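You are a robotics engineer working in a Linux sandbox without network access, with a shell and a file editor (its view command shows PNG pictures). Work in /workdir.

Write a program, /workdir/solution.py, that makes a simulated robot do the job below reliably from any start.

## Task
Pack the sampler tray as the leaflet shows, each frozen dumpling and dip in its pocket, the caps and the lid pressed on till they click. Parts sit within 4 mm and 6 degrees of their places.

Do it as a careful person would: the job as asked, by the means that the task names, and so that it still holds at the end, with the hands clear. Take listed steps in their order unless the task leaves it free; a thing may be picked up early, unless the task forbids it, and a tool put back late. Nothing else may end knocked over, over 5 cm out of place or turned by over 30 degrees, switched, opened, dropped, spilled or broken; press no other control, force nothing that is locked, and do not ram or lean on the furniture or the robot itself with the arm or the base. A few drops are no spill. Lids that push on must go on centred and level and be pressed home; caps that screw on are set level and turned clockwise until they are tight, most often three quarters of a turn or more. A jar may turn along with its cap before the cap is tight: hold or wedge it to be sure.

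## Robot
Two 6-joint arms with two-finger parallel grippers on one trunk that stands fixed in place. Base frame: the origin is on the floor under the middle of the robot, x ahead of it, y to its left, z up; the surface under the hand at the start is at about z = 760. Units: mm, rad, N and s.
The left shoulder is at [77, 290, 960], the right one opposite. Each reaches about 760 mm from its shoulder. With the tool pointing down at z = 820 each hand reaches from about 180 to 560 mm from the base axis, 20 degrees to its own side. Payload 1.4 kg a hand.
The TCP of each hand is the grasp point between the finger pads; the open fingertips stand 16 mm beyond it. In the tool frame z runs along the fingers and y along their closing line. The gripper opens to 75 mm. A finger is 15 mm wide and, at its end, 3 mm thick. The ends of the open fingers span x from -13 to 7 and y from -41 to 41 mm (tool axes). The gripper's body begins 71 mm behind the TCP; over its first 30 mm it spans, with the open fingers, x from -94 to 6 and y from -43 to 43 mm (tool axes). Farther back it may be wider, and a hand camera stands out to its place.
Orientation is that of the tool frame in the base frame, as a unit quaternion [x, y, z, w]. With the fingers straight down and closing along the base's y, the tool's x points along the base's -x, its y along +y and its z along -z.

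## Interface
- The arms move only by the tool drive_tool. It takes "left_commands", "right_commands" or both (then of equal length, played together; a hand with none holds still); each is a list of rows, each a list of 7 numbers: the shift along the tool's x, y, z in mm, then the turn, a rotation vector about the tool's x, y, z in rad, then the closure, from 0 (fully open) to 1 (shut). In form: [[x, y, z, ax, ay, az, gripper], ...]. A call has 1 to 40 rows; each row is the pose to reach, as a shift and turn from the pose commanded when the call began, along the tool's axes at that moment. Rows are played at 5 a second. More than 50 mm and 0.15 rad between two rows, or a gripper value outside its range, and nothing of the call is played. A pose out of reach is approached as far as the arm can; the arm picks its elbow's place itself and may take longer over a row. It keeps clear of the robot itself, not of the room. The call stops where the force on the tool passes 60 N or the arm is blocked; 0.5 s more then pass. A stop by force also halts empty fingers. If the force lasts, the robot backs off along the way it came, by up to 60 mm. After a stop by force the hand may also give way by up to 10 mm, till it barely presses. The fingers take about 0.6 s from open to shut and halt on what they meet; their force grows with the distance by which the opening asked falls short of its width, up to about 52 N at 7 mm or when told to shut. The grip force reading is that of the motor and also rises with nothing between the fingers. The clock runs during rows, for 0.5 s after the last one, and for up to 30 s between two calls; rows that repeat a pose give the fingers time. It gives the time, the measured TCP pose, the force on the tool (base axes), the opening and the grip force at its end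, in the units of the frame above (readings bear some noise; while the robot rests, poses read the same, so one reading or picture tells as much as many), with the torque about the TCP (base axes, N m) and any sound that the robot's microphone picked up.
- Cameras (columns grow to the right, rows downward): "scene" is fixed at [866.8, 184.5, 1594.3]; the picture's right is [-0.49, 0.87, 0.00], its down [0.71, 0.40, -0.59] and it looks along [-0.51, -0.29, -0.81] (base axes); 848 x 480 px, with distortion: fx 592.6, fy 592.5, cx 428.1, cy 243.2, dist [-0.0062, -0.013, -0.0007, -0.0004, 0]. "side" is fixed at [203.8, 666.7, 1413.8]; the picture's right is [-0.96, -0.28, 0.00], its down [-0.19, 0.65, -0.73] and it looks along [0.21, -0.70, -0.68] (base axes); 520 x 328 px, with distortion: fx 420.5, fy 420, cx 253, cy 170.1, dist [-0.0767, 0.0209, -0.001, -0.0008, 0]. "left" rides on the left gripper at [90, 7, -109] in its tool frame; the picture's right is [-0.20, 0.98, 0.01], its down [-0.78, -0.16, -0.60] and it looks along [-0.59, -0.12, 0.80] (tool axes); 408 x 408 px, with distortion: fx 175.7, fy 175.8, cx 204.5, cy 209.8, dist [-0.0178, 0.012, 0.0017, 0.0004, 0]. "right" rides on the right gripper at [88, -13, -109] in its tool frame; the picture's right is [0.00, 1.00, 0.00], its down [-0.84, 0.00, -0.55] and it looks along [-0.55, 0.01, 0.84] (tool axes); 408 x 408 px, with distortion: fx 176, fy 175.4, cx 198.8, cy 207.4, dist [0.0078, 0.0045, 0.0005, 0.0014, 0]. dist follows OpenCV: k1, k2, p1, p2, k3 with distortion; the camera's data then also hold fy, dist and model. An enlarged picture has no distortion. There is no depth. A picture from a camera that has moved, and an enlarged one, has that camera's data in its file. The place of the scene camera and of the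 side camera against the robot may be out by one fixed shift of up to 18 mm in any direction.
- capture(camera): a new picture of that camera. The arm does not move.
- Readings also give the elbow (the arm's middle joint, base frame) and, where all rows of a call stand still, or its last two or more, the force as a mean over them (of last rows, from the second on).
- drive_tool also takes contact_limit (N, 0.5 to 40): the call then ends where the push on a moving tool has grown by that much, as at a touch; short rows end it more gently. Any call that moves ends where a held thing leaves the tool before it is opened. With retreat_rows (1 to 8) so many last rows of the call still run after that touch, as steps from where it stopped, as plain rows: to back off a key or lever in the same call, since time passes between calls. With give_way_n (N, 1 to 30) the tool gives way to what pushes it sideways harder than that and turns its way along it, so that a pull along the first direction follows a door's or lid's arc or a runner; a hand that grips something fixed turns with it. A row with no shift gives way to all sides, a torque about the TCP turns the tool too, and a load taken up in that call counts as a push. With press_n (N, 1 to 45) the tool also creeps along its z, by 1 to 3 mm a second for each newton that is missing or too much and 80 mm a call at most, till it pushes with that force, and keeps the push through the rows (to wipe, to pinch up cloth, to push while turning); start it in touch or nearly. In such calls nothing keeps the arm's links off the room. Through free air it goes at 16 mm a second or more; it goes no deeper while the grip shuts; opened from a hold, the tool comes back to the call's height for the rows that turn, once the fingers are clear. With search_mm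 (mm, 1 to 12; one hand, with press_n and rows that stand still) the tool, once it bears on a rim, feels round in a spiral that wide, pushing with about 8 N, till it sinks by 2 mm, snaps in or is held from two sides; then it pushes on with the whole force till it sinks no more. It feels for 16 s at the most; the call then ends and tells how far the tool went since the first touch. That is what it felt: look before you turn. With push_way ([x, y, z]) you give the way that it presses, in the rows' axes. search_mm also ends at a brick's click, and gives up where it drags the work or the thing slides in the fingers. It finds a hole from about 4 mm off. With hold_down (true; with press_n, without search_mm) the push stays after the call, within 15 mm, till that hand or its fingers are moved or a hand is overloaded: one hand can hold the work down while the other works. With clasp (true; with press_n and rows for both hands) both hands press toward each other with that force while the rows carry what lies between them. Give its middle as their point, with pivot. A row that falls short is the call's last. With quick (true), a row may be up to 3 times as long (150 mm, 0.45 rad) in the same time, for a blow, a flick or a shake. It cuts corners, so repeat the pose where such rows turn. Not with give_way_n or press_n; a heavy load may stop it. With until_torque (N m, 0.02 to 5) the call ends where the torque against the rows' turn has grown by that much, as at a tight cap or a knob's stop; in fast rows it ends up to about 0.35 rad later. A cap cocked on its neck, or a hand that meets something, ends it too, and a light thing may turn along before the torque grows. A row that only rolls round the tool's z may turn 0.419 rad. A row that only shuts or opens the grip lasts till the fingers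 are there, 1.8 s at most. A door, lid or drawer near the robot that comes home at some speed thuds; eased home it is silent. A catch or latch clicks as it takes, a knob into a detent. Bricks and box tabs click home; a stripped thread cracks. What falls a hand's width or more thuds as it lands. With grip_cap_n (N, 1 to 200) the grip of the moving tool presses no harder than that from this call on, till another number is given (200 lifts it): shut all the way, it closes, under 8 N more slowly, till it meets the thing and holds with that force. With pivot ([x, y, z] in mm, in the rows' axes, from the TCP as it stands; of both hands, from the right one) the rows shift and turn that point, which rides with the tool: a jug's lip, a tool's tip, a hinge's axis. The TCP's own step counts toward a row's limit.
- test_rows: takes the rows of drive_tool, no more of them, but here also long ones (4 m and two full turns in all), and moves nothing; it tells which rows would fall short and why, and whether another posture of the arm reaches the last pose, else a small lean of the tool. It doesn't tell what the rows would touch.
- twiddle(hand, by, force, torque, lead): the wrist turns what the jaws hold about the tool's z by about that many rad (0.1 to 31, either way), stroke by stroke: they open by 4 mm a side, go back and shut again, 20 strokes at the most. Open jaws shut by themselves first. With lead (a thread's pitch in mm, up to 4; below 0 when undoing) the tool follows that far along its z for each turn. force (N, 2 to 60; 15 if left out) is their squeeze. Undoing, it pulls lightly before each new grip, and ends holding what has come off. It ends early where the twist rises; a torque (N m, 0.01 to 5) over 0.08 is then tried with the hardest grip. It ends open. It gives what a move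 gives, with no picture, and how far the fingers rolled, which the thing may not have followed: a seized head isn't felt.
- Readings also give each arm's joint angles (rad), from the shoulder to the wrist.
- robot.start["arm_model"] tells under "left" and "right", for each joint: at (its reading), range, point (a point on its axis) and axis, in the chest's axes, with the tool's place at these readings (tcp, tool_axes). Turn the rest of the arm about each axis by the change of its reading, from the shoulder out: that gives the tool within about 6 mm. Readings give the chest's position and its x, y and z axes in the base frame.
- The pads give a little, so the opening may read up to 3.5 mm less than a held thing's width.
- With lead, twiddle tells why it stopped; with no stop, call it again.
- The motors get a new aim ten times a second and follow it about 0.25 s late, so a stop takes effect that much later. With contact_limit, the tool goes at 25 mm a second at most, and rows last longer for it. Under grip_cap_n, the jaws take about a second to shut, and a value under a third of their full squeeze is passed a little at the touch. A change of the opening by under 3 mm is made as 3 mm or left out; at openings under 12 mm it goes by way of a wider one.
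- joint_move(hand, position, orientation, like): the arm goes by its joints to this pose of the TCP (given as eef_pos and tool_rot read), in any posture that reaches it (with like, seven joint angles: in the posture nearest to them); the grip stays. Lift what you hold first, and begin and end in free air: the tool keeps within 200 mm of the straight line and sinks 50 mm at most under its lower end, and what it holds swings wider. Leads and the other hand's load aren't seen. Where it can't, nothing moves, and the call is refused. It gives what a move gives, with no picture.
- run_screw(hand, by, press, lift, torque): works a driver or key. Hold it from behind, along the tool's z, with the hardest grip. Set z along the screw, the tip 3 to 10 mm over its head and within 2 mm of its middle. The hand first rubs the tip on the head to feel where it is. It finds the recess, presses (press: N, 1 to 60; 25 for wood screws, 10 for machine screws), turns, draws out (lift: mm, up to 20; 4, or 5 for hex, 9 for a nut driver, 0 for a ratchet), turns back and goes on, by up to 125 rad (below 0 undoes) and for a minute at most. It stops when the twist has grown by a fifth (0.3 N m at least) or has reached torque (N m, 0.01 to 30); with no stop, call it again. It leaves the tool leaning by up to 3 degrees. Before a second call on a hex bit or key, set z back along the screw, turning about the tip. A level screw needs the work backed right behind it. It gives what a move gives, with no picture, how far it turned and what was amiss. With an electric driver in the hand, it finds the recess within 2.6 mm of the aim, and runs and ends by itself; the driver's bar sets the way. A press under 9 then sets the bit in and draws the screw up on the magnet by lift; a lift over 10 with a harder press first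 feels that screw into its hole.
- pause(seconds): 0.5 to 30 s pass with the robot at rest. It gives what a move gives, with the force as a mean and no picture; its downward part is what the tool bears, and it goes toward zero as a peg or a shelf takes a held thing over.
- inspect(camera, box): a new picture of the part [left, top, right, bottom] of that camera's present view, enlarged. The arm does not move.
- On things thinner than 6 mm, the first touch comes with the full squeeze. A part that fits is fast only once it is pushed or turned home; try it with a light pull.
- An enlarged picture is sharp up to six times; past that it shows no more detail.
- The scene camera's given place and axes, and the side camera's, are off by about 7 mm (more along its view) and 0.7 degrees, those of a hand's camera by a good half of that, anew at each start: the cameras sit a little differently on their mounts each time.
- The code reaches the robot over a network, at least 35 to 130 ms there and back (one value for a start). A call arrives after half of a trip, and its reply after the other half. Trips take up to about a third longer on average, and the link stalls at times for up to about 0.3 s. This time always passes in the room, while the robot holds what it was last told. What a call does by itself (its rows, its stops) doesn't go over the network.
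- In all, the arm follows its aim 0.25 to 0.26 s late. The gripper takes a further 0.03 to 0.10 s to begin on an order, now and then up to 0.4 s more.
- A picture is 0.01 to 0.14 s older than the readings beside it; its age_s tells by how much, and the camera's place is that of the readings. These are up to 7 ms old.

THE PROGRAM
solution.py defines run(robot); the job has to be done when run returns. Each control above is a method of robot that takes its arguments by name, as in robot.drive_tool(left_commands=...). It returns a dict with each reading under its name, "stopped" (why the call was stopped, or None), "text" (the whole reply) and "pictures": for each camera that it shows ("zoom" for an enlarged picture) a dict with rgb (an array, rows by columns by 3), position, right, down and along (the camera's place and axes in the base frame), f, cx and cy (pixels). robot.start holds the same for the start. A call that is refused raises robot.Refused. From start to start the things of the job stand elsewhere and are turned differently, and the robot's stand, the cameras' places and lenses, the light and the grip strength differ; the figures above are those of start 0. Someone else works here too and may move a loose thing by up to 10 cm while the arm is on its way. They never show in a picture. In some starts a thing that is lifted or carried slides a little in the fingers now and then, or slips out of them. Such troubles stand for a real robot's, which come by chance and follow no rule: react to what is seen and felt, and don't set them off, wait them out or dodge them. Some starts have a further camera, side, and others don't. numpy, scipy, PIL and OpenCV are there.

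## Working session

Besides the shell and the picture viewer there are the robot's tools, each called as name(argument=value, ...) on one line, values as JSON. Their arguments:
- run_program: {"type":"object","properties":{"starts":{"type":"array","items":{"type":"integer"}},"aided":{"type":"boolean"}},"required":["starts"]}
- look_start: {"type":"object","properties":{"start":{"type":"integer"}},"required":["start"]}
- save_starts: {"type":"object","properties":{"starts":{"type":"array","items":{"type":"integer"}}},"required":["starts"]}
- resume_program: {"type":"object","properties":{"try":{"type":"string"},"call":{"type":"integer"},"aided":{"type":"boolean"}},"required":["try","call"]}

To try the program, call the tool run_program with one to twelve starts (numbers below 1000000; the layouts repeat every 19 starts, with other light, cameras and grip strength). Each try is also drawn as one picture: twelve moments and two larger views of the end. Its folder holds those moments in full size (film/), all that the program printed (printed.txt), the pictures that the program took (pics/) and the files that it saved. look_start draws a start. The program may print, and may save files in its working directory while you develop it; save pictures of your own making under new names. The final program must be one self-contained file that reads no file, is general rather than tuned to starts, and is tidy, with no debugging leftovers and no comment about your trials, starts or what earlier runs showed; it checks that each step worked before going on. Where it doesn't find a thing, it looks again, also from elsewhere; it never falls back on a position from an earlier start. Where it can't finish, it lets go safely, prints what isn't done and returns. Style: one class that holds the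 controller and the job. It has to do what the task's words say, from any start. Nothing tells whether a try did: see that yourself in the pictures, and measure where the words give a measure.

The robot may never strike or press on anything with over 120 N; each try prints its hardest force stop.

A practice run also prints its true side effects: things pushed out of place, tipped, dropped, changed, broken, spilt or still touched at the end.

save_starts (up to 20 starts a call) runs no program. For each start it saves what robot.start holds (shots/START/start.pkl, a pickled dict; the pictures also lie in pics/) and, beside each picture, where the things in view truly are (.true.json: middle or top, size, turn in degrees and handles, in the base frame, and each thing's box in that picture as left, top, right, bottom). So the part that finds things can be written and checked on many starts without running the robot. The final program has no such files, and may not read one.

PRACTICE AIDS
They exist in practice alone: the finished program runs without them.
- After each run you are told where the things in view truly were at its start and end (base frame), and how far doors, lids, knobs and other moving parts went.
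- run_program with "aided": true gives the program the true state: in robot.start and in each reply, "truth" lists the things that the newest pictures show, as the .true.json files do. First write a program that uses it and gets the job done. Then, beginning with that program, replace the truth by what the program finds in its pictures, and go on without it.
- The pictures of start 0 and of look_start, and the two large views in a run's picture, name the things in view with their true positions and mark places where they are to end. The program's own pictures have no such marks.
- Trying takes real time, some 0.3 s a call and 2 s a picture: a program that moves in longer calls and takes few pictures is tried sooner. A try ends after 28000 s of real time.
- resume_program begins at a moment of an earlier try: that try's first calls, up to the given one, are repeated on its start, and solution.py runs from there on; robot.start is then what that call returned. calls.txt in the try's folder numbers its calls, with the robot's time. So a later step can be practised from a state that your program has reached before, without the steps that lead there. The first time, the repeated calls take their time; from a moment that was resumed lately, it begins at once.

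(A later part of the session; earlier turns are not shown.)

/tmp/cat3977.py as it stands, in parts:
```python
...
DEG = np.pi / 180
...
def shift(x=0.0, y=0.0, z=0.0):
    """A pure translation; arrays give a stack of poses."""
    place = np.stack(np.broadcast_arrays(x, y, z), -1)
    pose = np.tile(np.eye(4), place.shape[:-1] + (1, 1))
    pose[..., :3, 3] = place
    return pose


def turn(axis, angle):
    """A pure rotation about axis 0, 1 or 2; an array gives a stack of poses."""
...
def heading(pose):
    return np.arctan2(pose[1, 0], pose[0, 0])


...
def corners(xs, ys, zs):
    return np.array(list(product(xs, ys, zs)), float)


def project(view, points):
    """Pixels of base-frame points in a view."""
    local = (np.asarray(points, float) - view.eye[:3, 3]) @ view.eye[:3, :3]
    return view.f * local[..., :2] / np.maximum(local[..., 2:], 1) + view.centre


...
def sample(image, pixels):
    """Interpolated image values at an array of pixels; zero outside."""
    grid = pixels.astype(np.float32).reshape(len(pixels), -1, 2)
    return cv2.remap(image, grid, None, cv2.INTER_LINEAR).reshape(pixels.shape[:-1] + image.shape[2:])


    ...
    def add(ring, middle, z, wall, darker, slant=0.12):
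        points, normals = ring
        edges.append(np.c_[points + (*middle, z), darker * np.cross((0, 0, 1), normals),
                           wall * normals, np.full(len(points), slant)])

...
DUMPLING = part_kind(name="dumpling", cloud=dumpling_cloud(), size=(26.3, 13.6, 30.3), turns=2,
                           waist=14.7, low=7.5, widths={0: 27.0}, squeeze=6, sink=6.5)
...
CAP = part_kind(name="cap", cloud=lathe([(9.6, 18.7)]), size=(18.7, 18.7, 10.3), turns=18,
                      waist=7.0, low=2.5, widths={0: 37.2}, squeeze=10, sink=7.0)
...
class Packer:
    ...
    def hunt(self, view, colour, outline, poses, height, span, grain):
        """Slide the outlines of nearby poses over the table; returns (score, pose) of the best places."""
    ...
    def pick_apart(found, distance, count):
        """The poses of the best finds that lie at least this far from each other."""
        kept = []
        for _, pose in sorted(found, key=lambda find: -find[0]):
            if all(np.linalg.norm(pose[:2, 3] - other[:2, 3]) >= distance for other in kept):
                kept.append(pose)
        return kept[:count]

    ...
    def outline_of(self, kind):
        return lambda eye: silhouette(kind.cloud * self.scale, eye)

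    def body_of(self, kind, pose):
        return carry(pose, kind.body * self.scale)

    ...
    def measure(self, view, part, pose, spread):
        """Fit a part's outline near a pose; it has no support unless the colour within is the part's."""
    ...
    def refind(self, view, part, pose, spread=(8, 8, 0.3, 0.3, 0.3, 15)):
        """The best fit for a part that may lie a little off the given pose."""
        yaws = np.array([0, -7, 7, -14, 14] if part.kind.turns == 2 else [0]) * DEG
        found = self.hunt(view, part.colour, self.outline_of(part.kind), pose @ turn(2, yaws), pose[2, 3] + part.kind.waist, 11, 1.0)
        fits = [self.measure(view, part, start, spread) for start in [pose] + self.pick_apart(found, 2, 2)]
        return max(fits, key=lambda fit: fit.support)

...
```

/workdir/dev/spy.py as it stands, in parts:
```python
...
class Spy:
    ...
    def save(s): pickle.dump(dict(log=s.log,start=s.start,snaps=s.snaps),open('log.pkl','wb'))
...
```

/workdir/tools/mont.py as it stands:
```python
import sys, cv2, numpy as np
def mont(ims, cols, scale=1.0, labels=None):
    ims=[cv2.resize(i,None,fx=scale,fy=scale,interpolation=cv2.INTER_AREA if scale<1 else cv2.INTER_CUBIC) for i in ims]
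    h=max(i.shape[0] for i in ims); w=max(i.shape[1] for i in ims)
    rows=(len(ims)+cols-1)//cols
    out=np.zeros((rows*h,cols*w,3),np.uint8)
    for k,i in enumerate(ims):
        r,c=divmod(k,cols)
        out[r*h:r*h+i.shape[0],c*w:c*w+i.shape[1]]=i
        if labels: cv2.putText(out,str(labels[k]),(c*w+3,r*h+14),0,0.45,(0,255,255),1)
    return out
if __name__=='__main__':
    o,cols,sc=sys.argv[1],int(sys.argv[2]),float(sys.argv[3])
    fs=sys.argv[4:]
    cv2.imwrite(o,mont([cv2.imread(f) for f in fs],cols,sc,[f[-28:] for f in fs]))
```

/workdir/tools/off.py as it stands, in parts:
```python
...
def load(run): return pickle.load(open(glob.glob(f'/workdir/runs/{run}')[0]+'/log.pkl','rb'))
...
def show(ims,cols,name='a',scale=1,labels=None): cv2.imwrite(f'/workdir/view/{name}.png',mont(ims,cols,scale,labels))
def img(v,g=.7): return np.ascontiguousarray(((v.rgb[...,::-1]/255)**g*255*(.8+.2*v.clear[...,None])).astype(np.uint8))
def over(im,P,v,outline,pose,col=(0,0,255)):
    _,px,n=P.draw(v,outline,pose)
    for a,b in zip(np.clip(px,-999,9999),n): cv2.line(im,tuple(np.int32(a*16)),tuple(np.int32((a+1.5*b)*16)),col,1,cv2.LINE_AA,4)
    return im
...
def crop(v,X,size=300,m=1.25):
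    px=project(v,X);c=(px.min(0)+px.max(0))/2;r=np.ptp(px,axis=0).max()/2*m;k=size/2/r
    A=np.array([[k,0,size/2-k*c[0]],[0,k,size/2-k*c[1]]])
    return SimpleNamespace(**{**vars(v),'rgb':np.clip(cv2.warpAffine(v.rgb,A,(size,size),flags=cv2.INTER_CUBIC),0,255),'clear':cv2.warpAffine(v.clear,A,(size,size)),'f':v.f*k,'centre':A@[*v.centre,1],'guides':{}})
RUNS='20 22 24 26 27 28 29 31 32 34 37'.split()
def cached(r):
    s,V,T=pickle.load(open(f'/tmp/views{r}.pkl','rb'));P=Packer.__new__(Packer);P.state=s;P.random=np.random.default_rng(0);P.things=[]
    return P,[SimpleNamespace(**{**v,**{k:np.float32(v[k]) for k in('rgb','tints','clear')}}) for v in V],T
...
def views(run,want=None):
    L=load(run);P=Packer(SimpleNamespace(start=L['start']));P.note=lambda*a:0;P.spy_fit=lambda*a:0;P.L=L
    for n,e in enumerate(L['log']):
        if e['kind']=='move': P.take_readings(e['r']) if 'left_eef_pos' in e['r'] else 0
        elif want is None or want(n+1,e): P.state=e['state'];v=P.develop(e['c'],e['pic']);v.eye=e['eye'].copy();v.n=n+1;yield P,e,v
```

View /workdir/view/b.png

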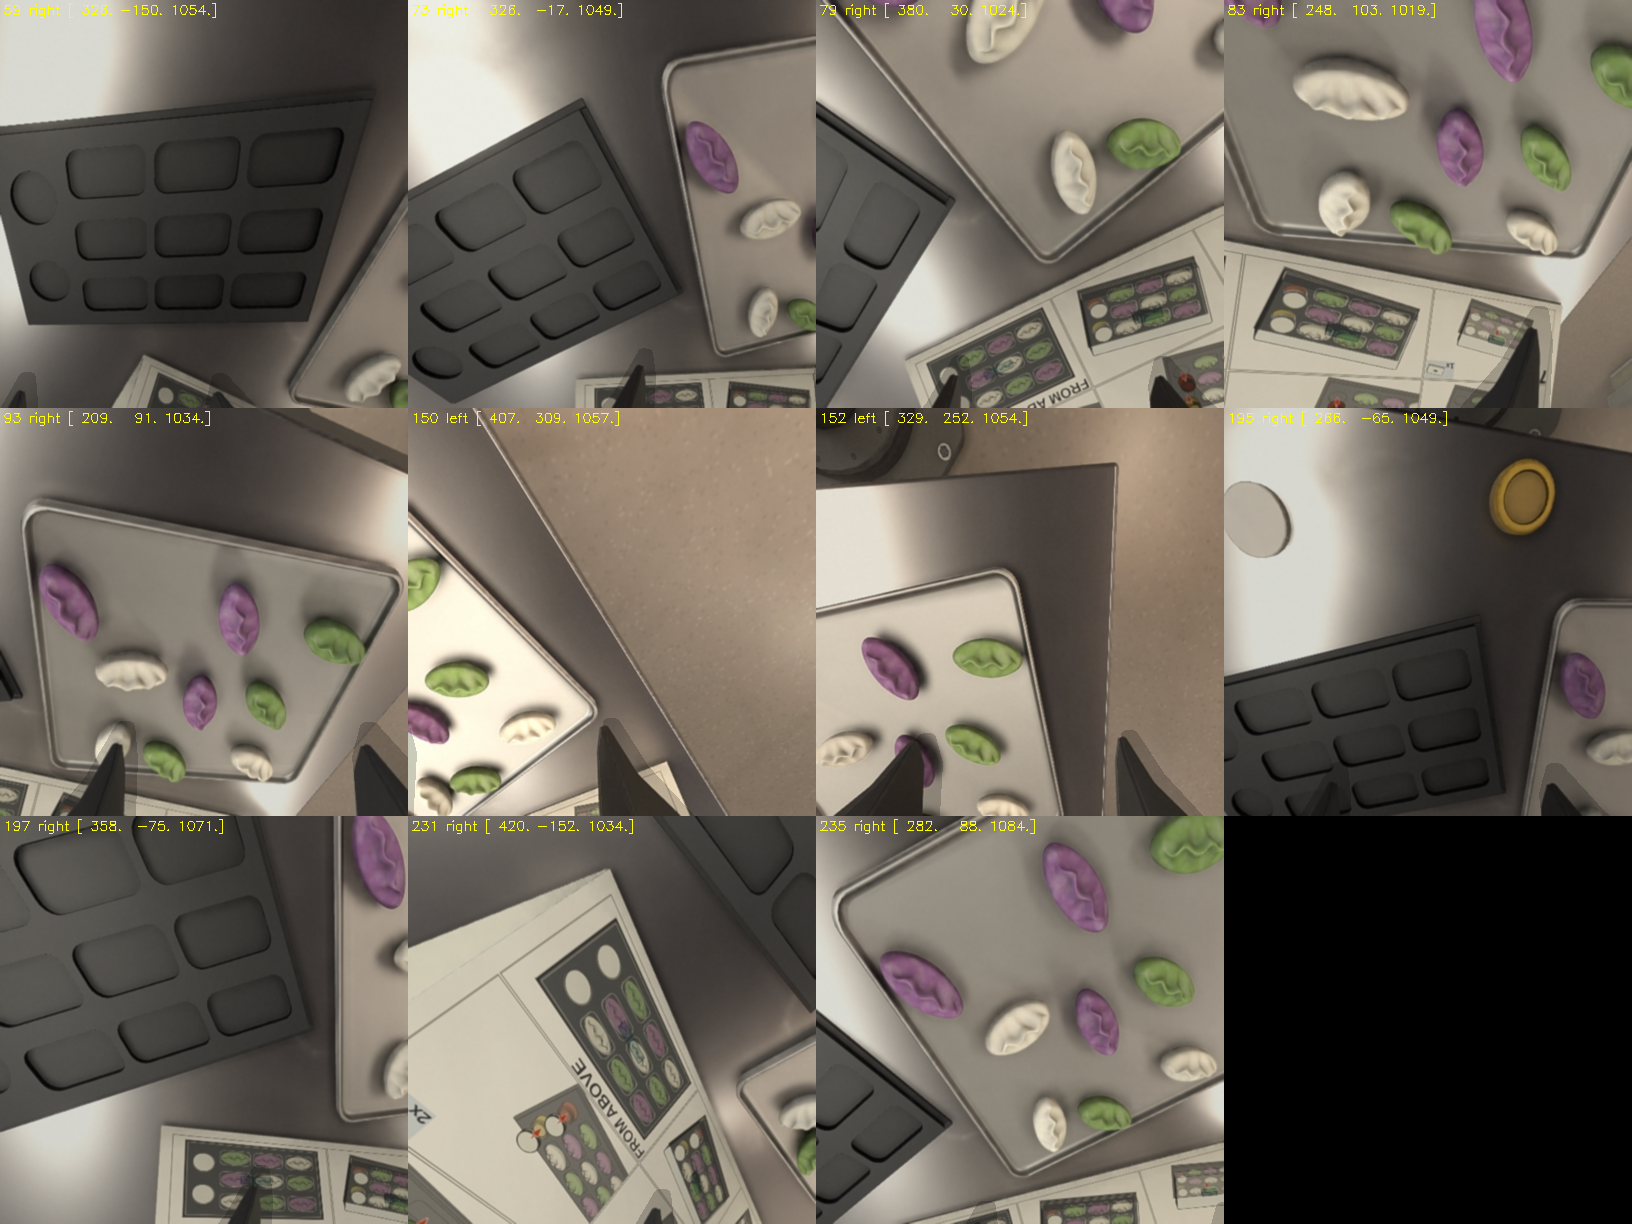

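```bash
cd /workdir && cat > tools/t_w3.py <<'E'
from off import *
ims=[];lab=[]
run='012_start37';L=load(run);T=[t for t in L['start']['truth'] if 'white dumpling' in t['name']];part=SimpleNamespace(kind=DUMPLING,colour='white')
for P,e,v in views(run,lambda n,e:n in(79,83,150,235)):
    o=P.outline_of(DUMPLING);print(v.n,[(f['start'][:2,3].round(),round(f['support'],2)) for f in e['fits'] if f['colour']=='white' and f['kind']=='dumpling'])
    for t in T:
        X=shift(*t['centre'][:2],P.table+4)
        if sample(v.clear,project(v,P.body_of(DUMPLING,X))).min()<.99: continue
        F=P.hunt(v,'white',o,X@turn(2,np.arange(0,180,10)*DEG),X[2,3]+14.7,70,1.5);F.sort(key=lambda f:-f[0])
        k=min(range(len(F)),key=lambda k:np.linalg.norm(F[k][1][:2,3]-X[:2,3]));f=P.measure(v,part,F[k][1],(8,8,3,1,1,10))
        print('  ',t['centre'],t['yaw'],'rank',k,round(F[k][0],2),np.array([f[0] for f in F[:4]]),F[k][1][:2,3].round(),round(heading(F[k][1])/DEG),round(f.support,2))
        c=crop(v,P.body_of(DUMPLING,f.pose),400);ims.append(over(over(img(c,1),P,c,o,F[k][1],(255,0,0)),P,c,o,f.pose));lab.append('%d %.2f'%(v.n,f.support))
show(ims[:8],4,'b',labels=lab)
E
python tools/t_w3.py
```

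```text
79 [(array([500.,  47.]), np.float64(0.42)), (array([606., -43.]), np.float64(0.3)), (array([605.,  62.]), np.float64(0.55)), (array([584., -88.]), np.float64(0.58)), (array([586., -34.]), np.float64(0.53)), (array([608.,   4.]), np.float64(0.63))]
   [500.0, 40.0, 780.0] -24.0 rank 0 1.0 [1.   0.44 0.42 0.38] [503.  43.] 150 0.93
83 [(array([532., 170.]), np.float64(0.57)), (array([503.,  39.]), np.float64(0.33)), (array([599.,  42.]), np.float64(0.53)), (array([528.,  83.]), np.float64(0.0)), (array([535., 190.]), np.float64(0.45)), (array([584., 162.]), np.float64(0.23))]
   [420.0, 62.0, 780.0] -90.0 rank 0 0.98 [0.98 0.43 0.35 0.32] [425.  65.] 90 0.82
   [500.0, 40.0, 780.0] -24.0 rank 0 0.96 [0.96 0.55 0.49 0.42] [505.  43.] 150 0.85
   [523.0, 161.0, 780.0] 53.0 rank 0 0.89 [0.89 0.46 0.45 0.42] [533. 167.] 60 0.68
150 [(array([525., 169.]), np.float64(0.52)), (array([525., 211.]), np.float64(0.42)), (array([607., 217.]), np.float64(0.31)), (array([503., 206.]), np.float64(0.18)), (array([593., 263.]), np.float64(0.5)), (array([576., 267.]), np.float64(0.48))]
   [523.0, 161.0, 780.0] 53.0 rank 0 0.59 [0.59 0.48 0.4  0.38] [520. 167.] 60 0.75
235 [(array([506.,  41.]), np.float64(0.72)), (array([423.,  64.]), np.float64(0.77)), (array([451., 115.]), np.float64(0.0)), (array([530.,  85.]), np.float64(0.0)), (array([524.,  47.]), np.float64(0.47)), (array([410., 127.]), np.float64(0.15))]
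   [420.0, 62.0, 780.0] -90.0 rank 0 1.05 [1.05 0.52 0.46 0.39] [425.  64.] 90 0.7
   [500.0, 40.0, 780.0] -24.0 rank 0 1.07 [1.07 0.45 0.43 0.42] [505.  42.] 150 0.92
   [523.0, 161.0, 780.0] 53.0 rank 0 0.96 [0.96 0.43 0.4  0.39] [529. 164.] 60 0.83
```

```bash
cd /workdir && cat > tools/t_w4.py <<'E'
from off import *
def one(P,v,T,R,run):
    for kind,nm in((DUMPLING,'white dumpling'),(CAP,'pot cap')):
        part=SimpleNamespace(kind=kind,colour='white');o=P.outline_of(kind);z=P.table+4*(kind is DUMPLING);F=[]
        for pl in corners(range(210,720,100),range(-600,500,100),[z]):
            if sample(v.clear,project(v,pl+corners((-50,0,50),(-50,0,50),[10]))).any(): F+=P.hunt(v,'white',o,shift(*pl)@turn(2,np.arange(0,180,10 if kind is DUMPLING else 180)*DEG),z+kind.waist,60,1.5)
        C=np.array([t['centre'] for t in T if nm in t['name']]);sc={id(p):s for s,p in F};got=set()
        res=lambda X:np.sqrt(cv2.contourArea(cv2.convexHull(np.float32(project(v,X+corners((0,1),(0,1),[0]))))))
        for p in P.pick_apart(F,15,8):
            if sc[id(p)]<.4: continue
            d=np.linalg.norm(C[:,:2]-p[:2,3],axis=1);f=P.refind(v,part,p,(8,8,3,1,1,10));got.add(d.argmin() if d.min()<14 else -1)
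            R.append((kind is CAP,d.min()<14,sc[id(p)],f.support,res(p[:3,3]),f.shown,int(run[-2:]),getattr(v,'n',0),*p[:2,3]))
        for i,c in enumerate(C):
            if i not in got and sample(v.clear,project(v,c+corners((-28,28),(-28,28),[0]))).min()>.99: R.append((kind is CAP,1,0,0,res(c),1,int(run[-2:]),getattr(v,'n',0),*c[:2]))
def job(run):
    R=[]
    if len(run)==2:
        P,V,T=cached(run)
        for v in V:
            if v.hand and v.tag in('wide','group'): one(P,v,T,R,run)
    else:
        for P,e,v in views(run,lambda n,e:n<245 and any(f['who']=='survey' for f in e['fits'])): one(P,v,P.L['start']['truth'],R,run)
    return R
if __name__=='__main__':
    from multiprocessing import Pool
    R=np.array(sum(Pool(2).map(job,['012_start17','012_start32','012_start37']+RUNS,1),[]),float);np.save('/tmp/w4.npy',R)
    for cap in(0,1):
      for lo,hi in((0,.6),(.6,.9),(.9,1.3),(1.3,9)):
        A=R[(R[:,0]==cap)&(R[:,4]>lo)&(R[:,4]<hi)&(R[:,5]>.95)];t=A[A[:,1]==1];f=A[(A[:,1]==0)&(A[:,3]>.6)]
        print(cap,lo,'true',len(t),np.percentile(t[:,2],[5,10,25,50]),np.percentile(t[:,3],[5,10,25,50]),'false',len(f),np.sort(f[:,2])[::-1][[0,1,2,4,8]] if len(f)>8 else f[:,2])
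E
time python tools/t_w4.py
```

```text
0 0 true 32 [0.   0.   0.   0.79] [0.   0.   0.   0.75] false 210 [0.85 0.83 0.74 0.72 0.7 ]
0 0.6 true 52 [0.   0.   0.   0.75] [0.   0.   0.   0.67] false 107 [0.76 0.71 0.7  0.69 0.67]
0 0.9 true 40 [0.59 0.67 0.72 0.91] [0.41 0.59 0.73 0.81] false 132 [0.83 0.71 0.7  0.68 0.63]
0 1.3 true 49 [0.64 0.66 0.82 0.93] [0.67 0.7  0.73 0.83] false 38 [0.77 0.72 0.67 0.6  0.59]
1 0 true 6 [0.15 0.3  0.65 0.95] [0.24 0.48 0.97 1.  ] false 174 [0.95 0.78 0.77 0.72 0.7 ]
1 0.6 true 31 [0.   0.   0.79 0.93] [0.   0.   0.95 1.  ] false 82 [0.87 0.74 0.7  0.65 0.61]
1 0.9 true 36 [0.35 0.56 0.75 0.98] [0.56 0.88 0.95 1.  ] false 67 [0.78 0.63 0.63 0.6  0.57]
1 1.3 true 21 [0.6  0.61 0.74 1.05] [0.83 0.87 0.9  0.95] false 5 [0.53 0.41 0.46 0.46 0.59]
real	2m37.665s
user	4m30.615s
sys	0m36.377s
```

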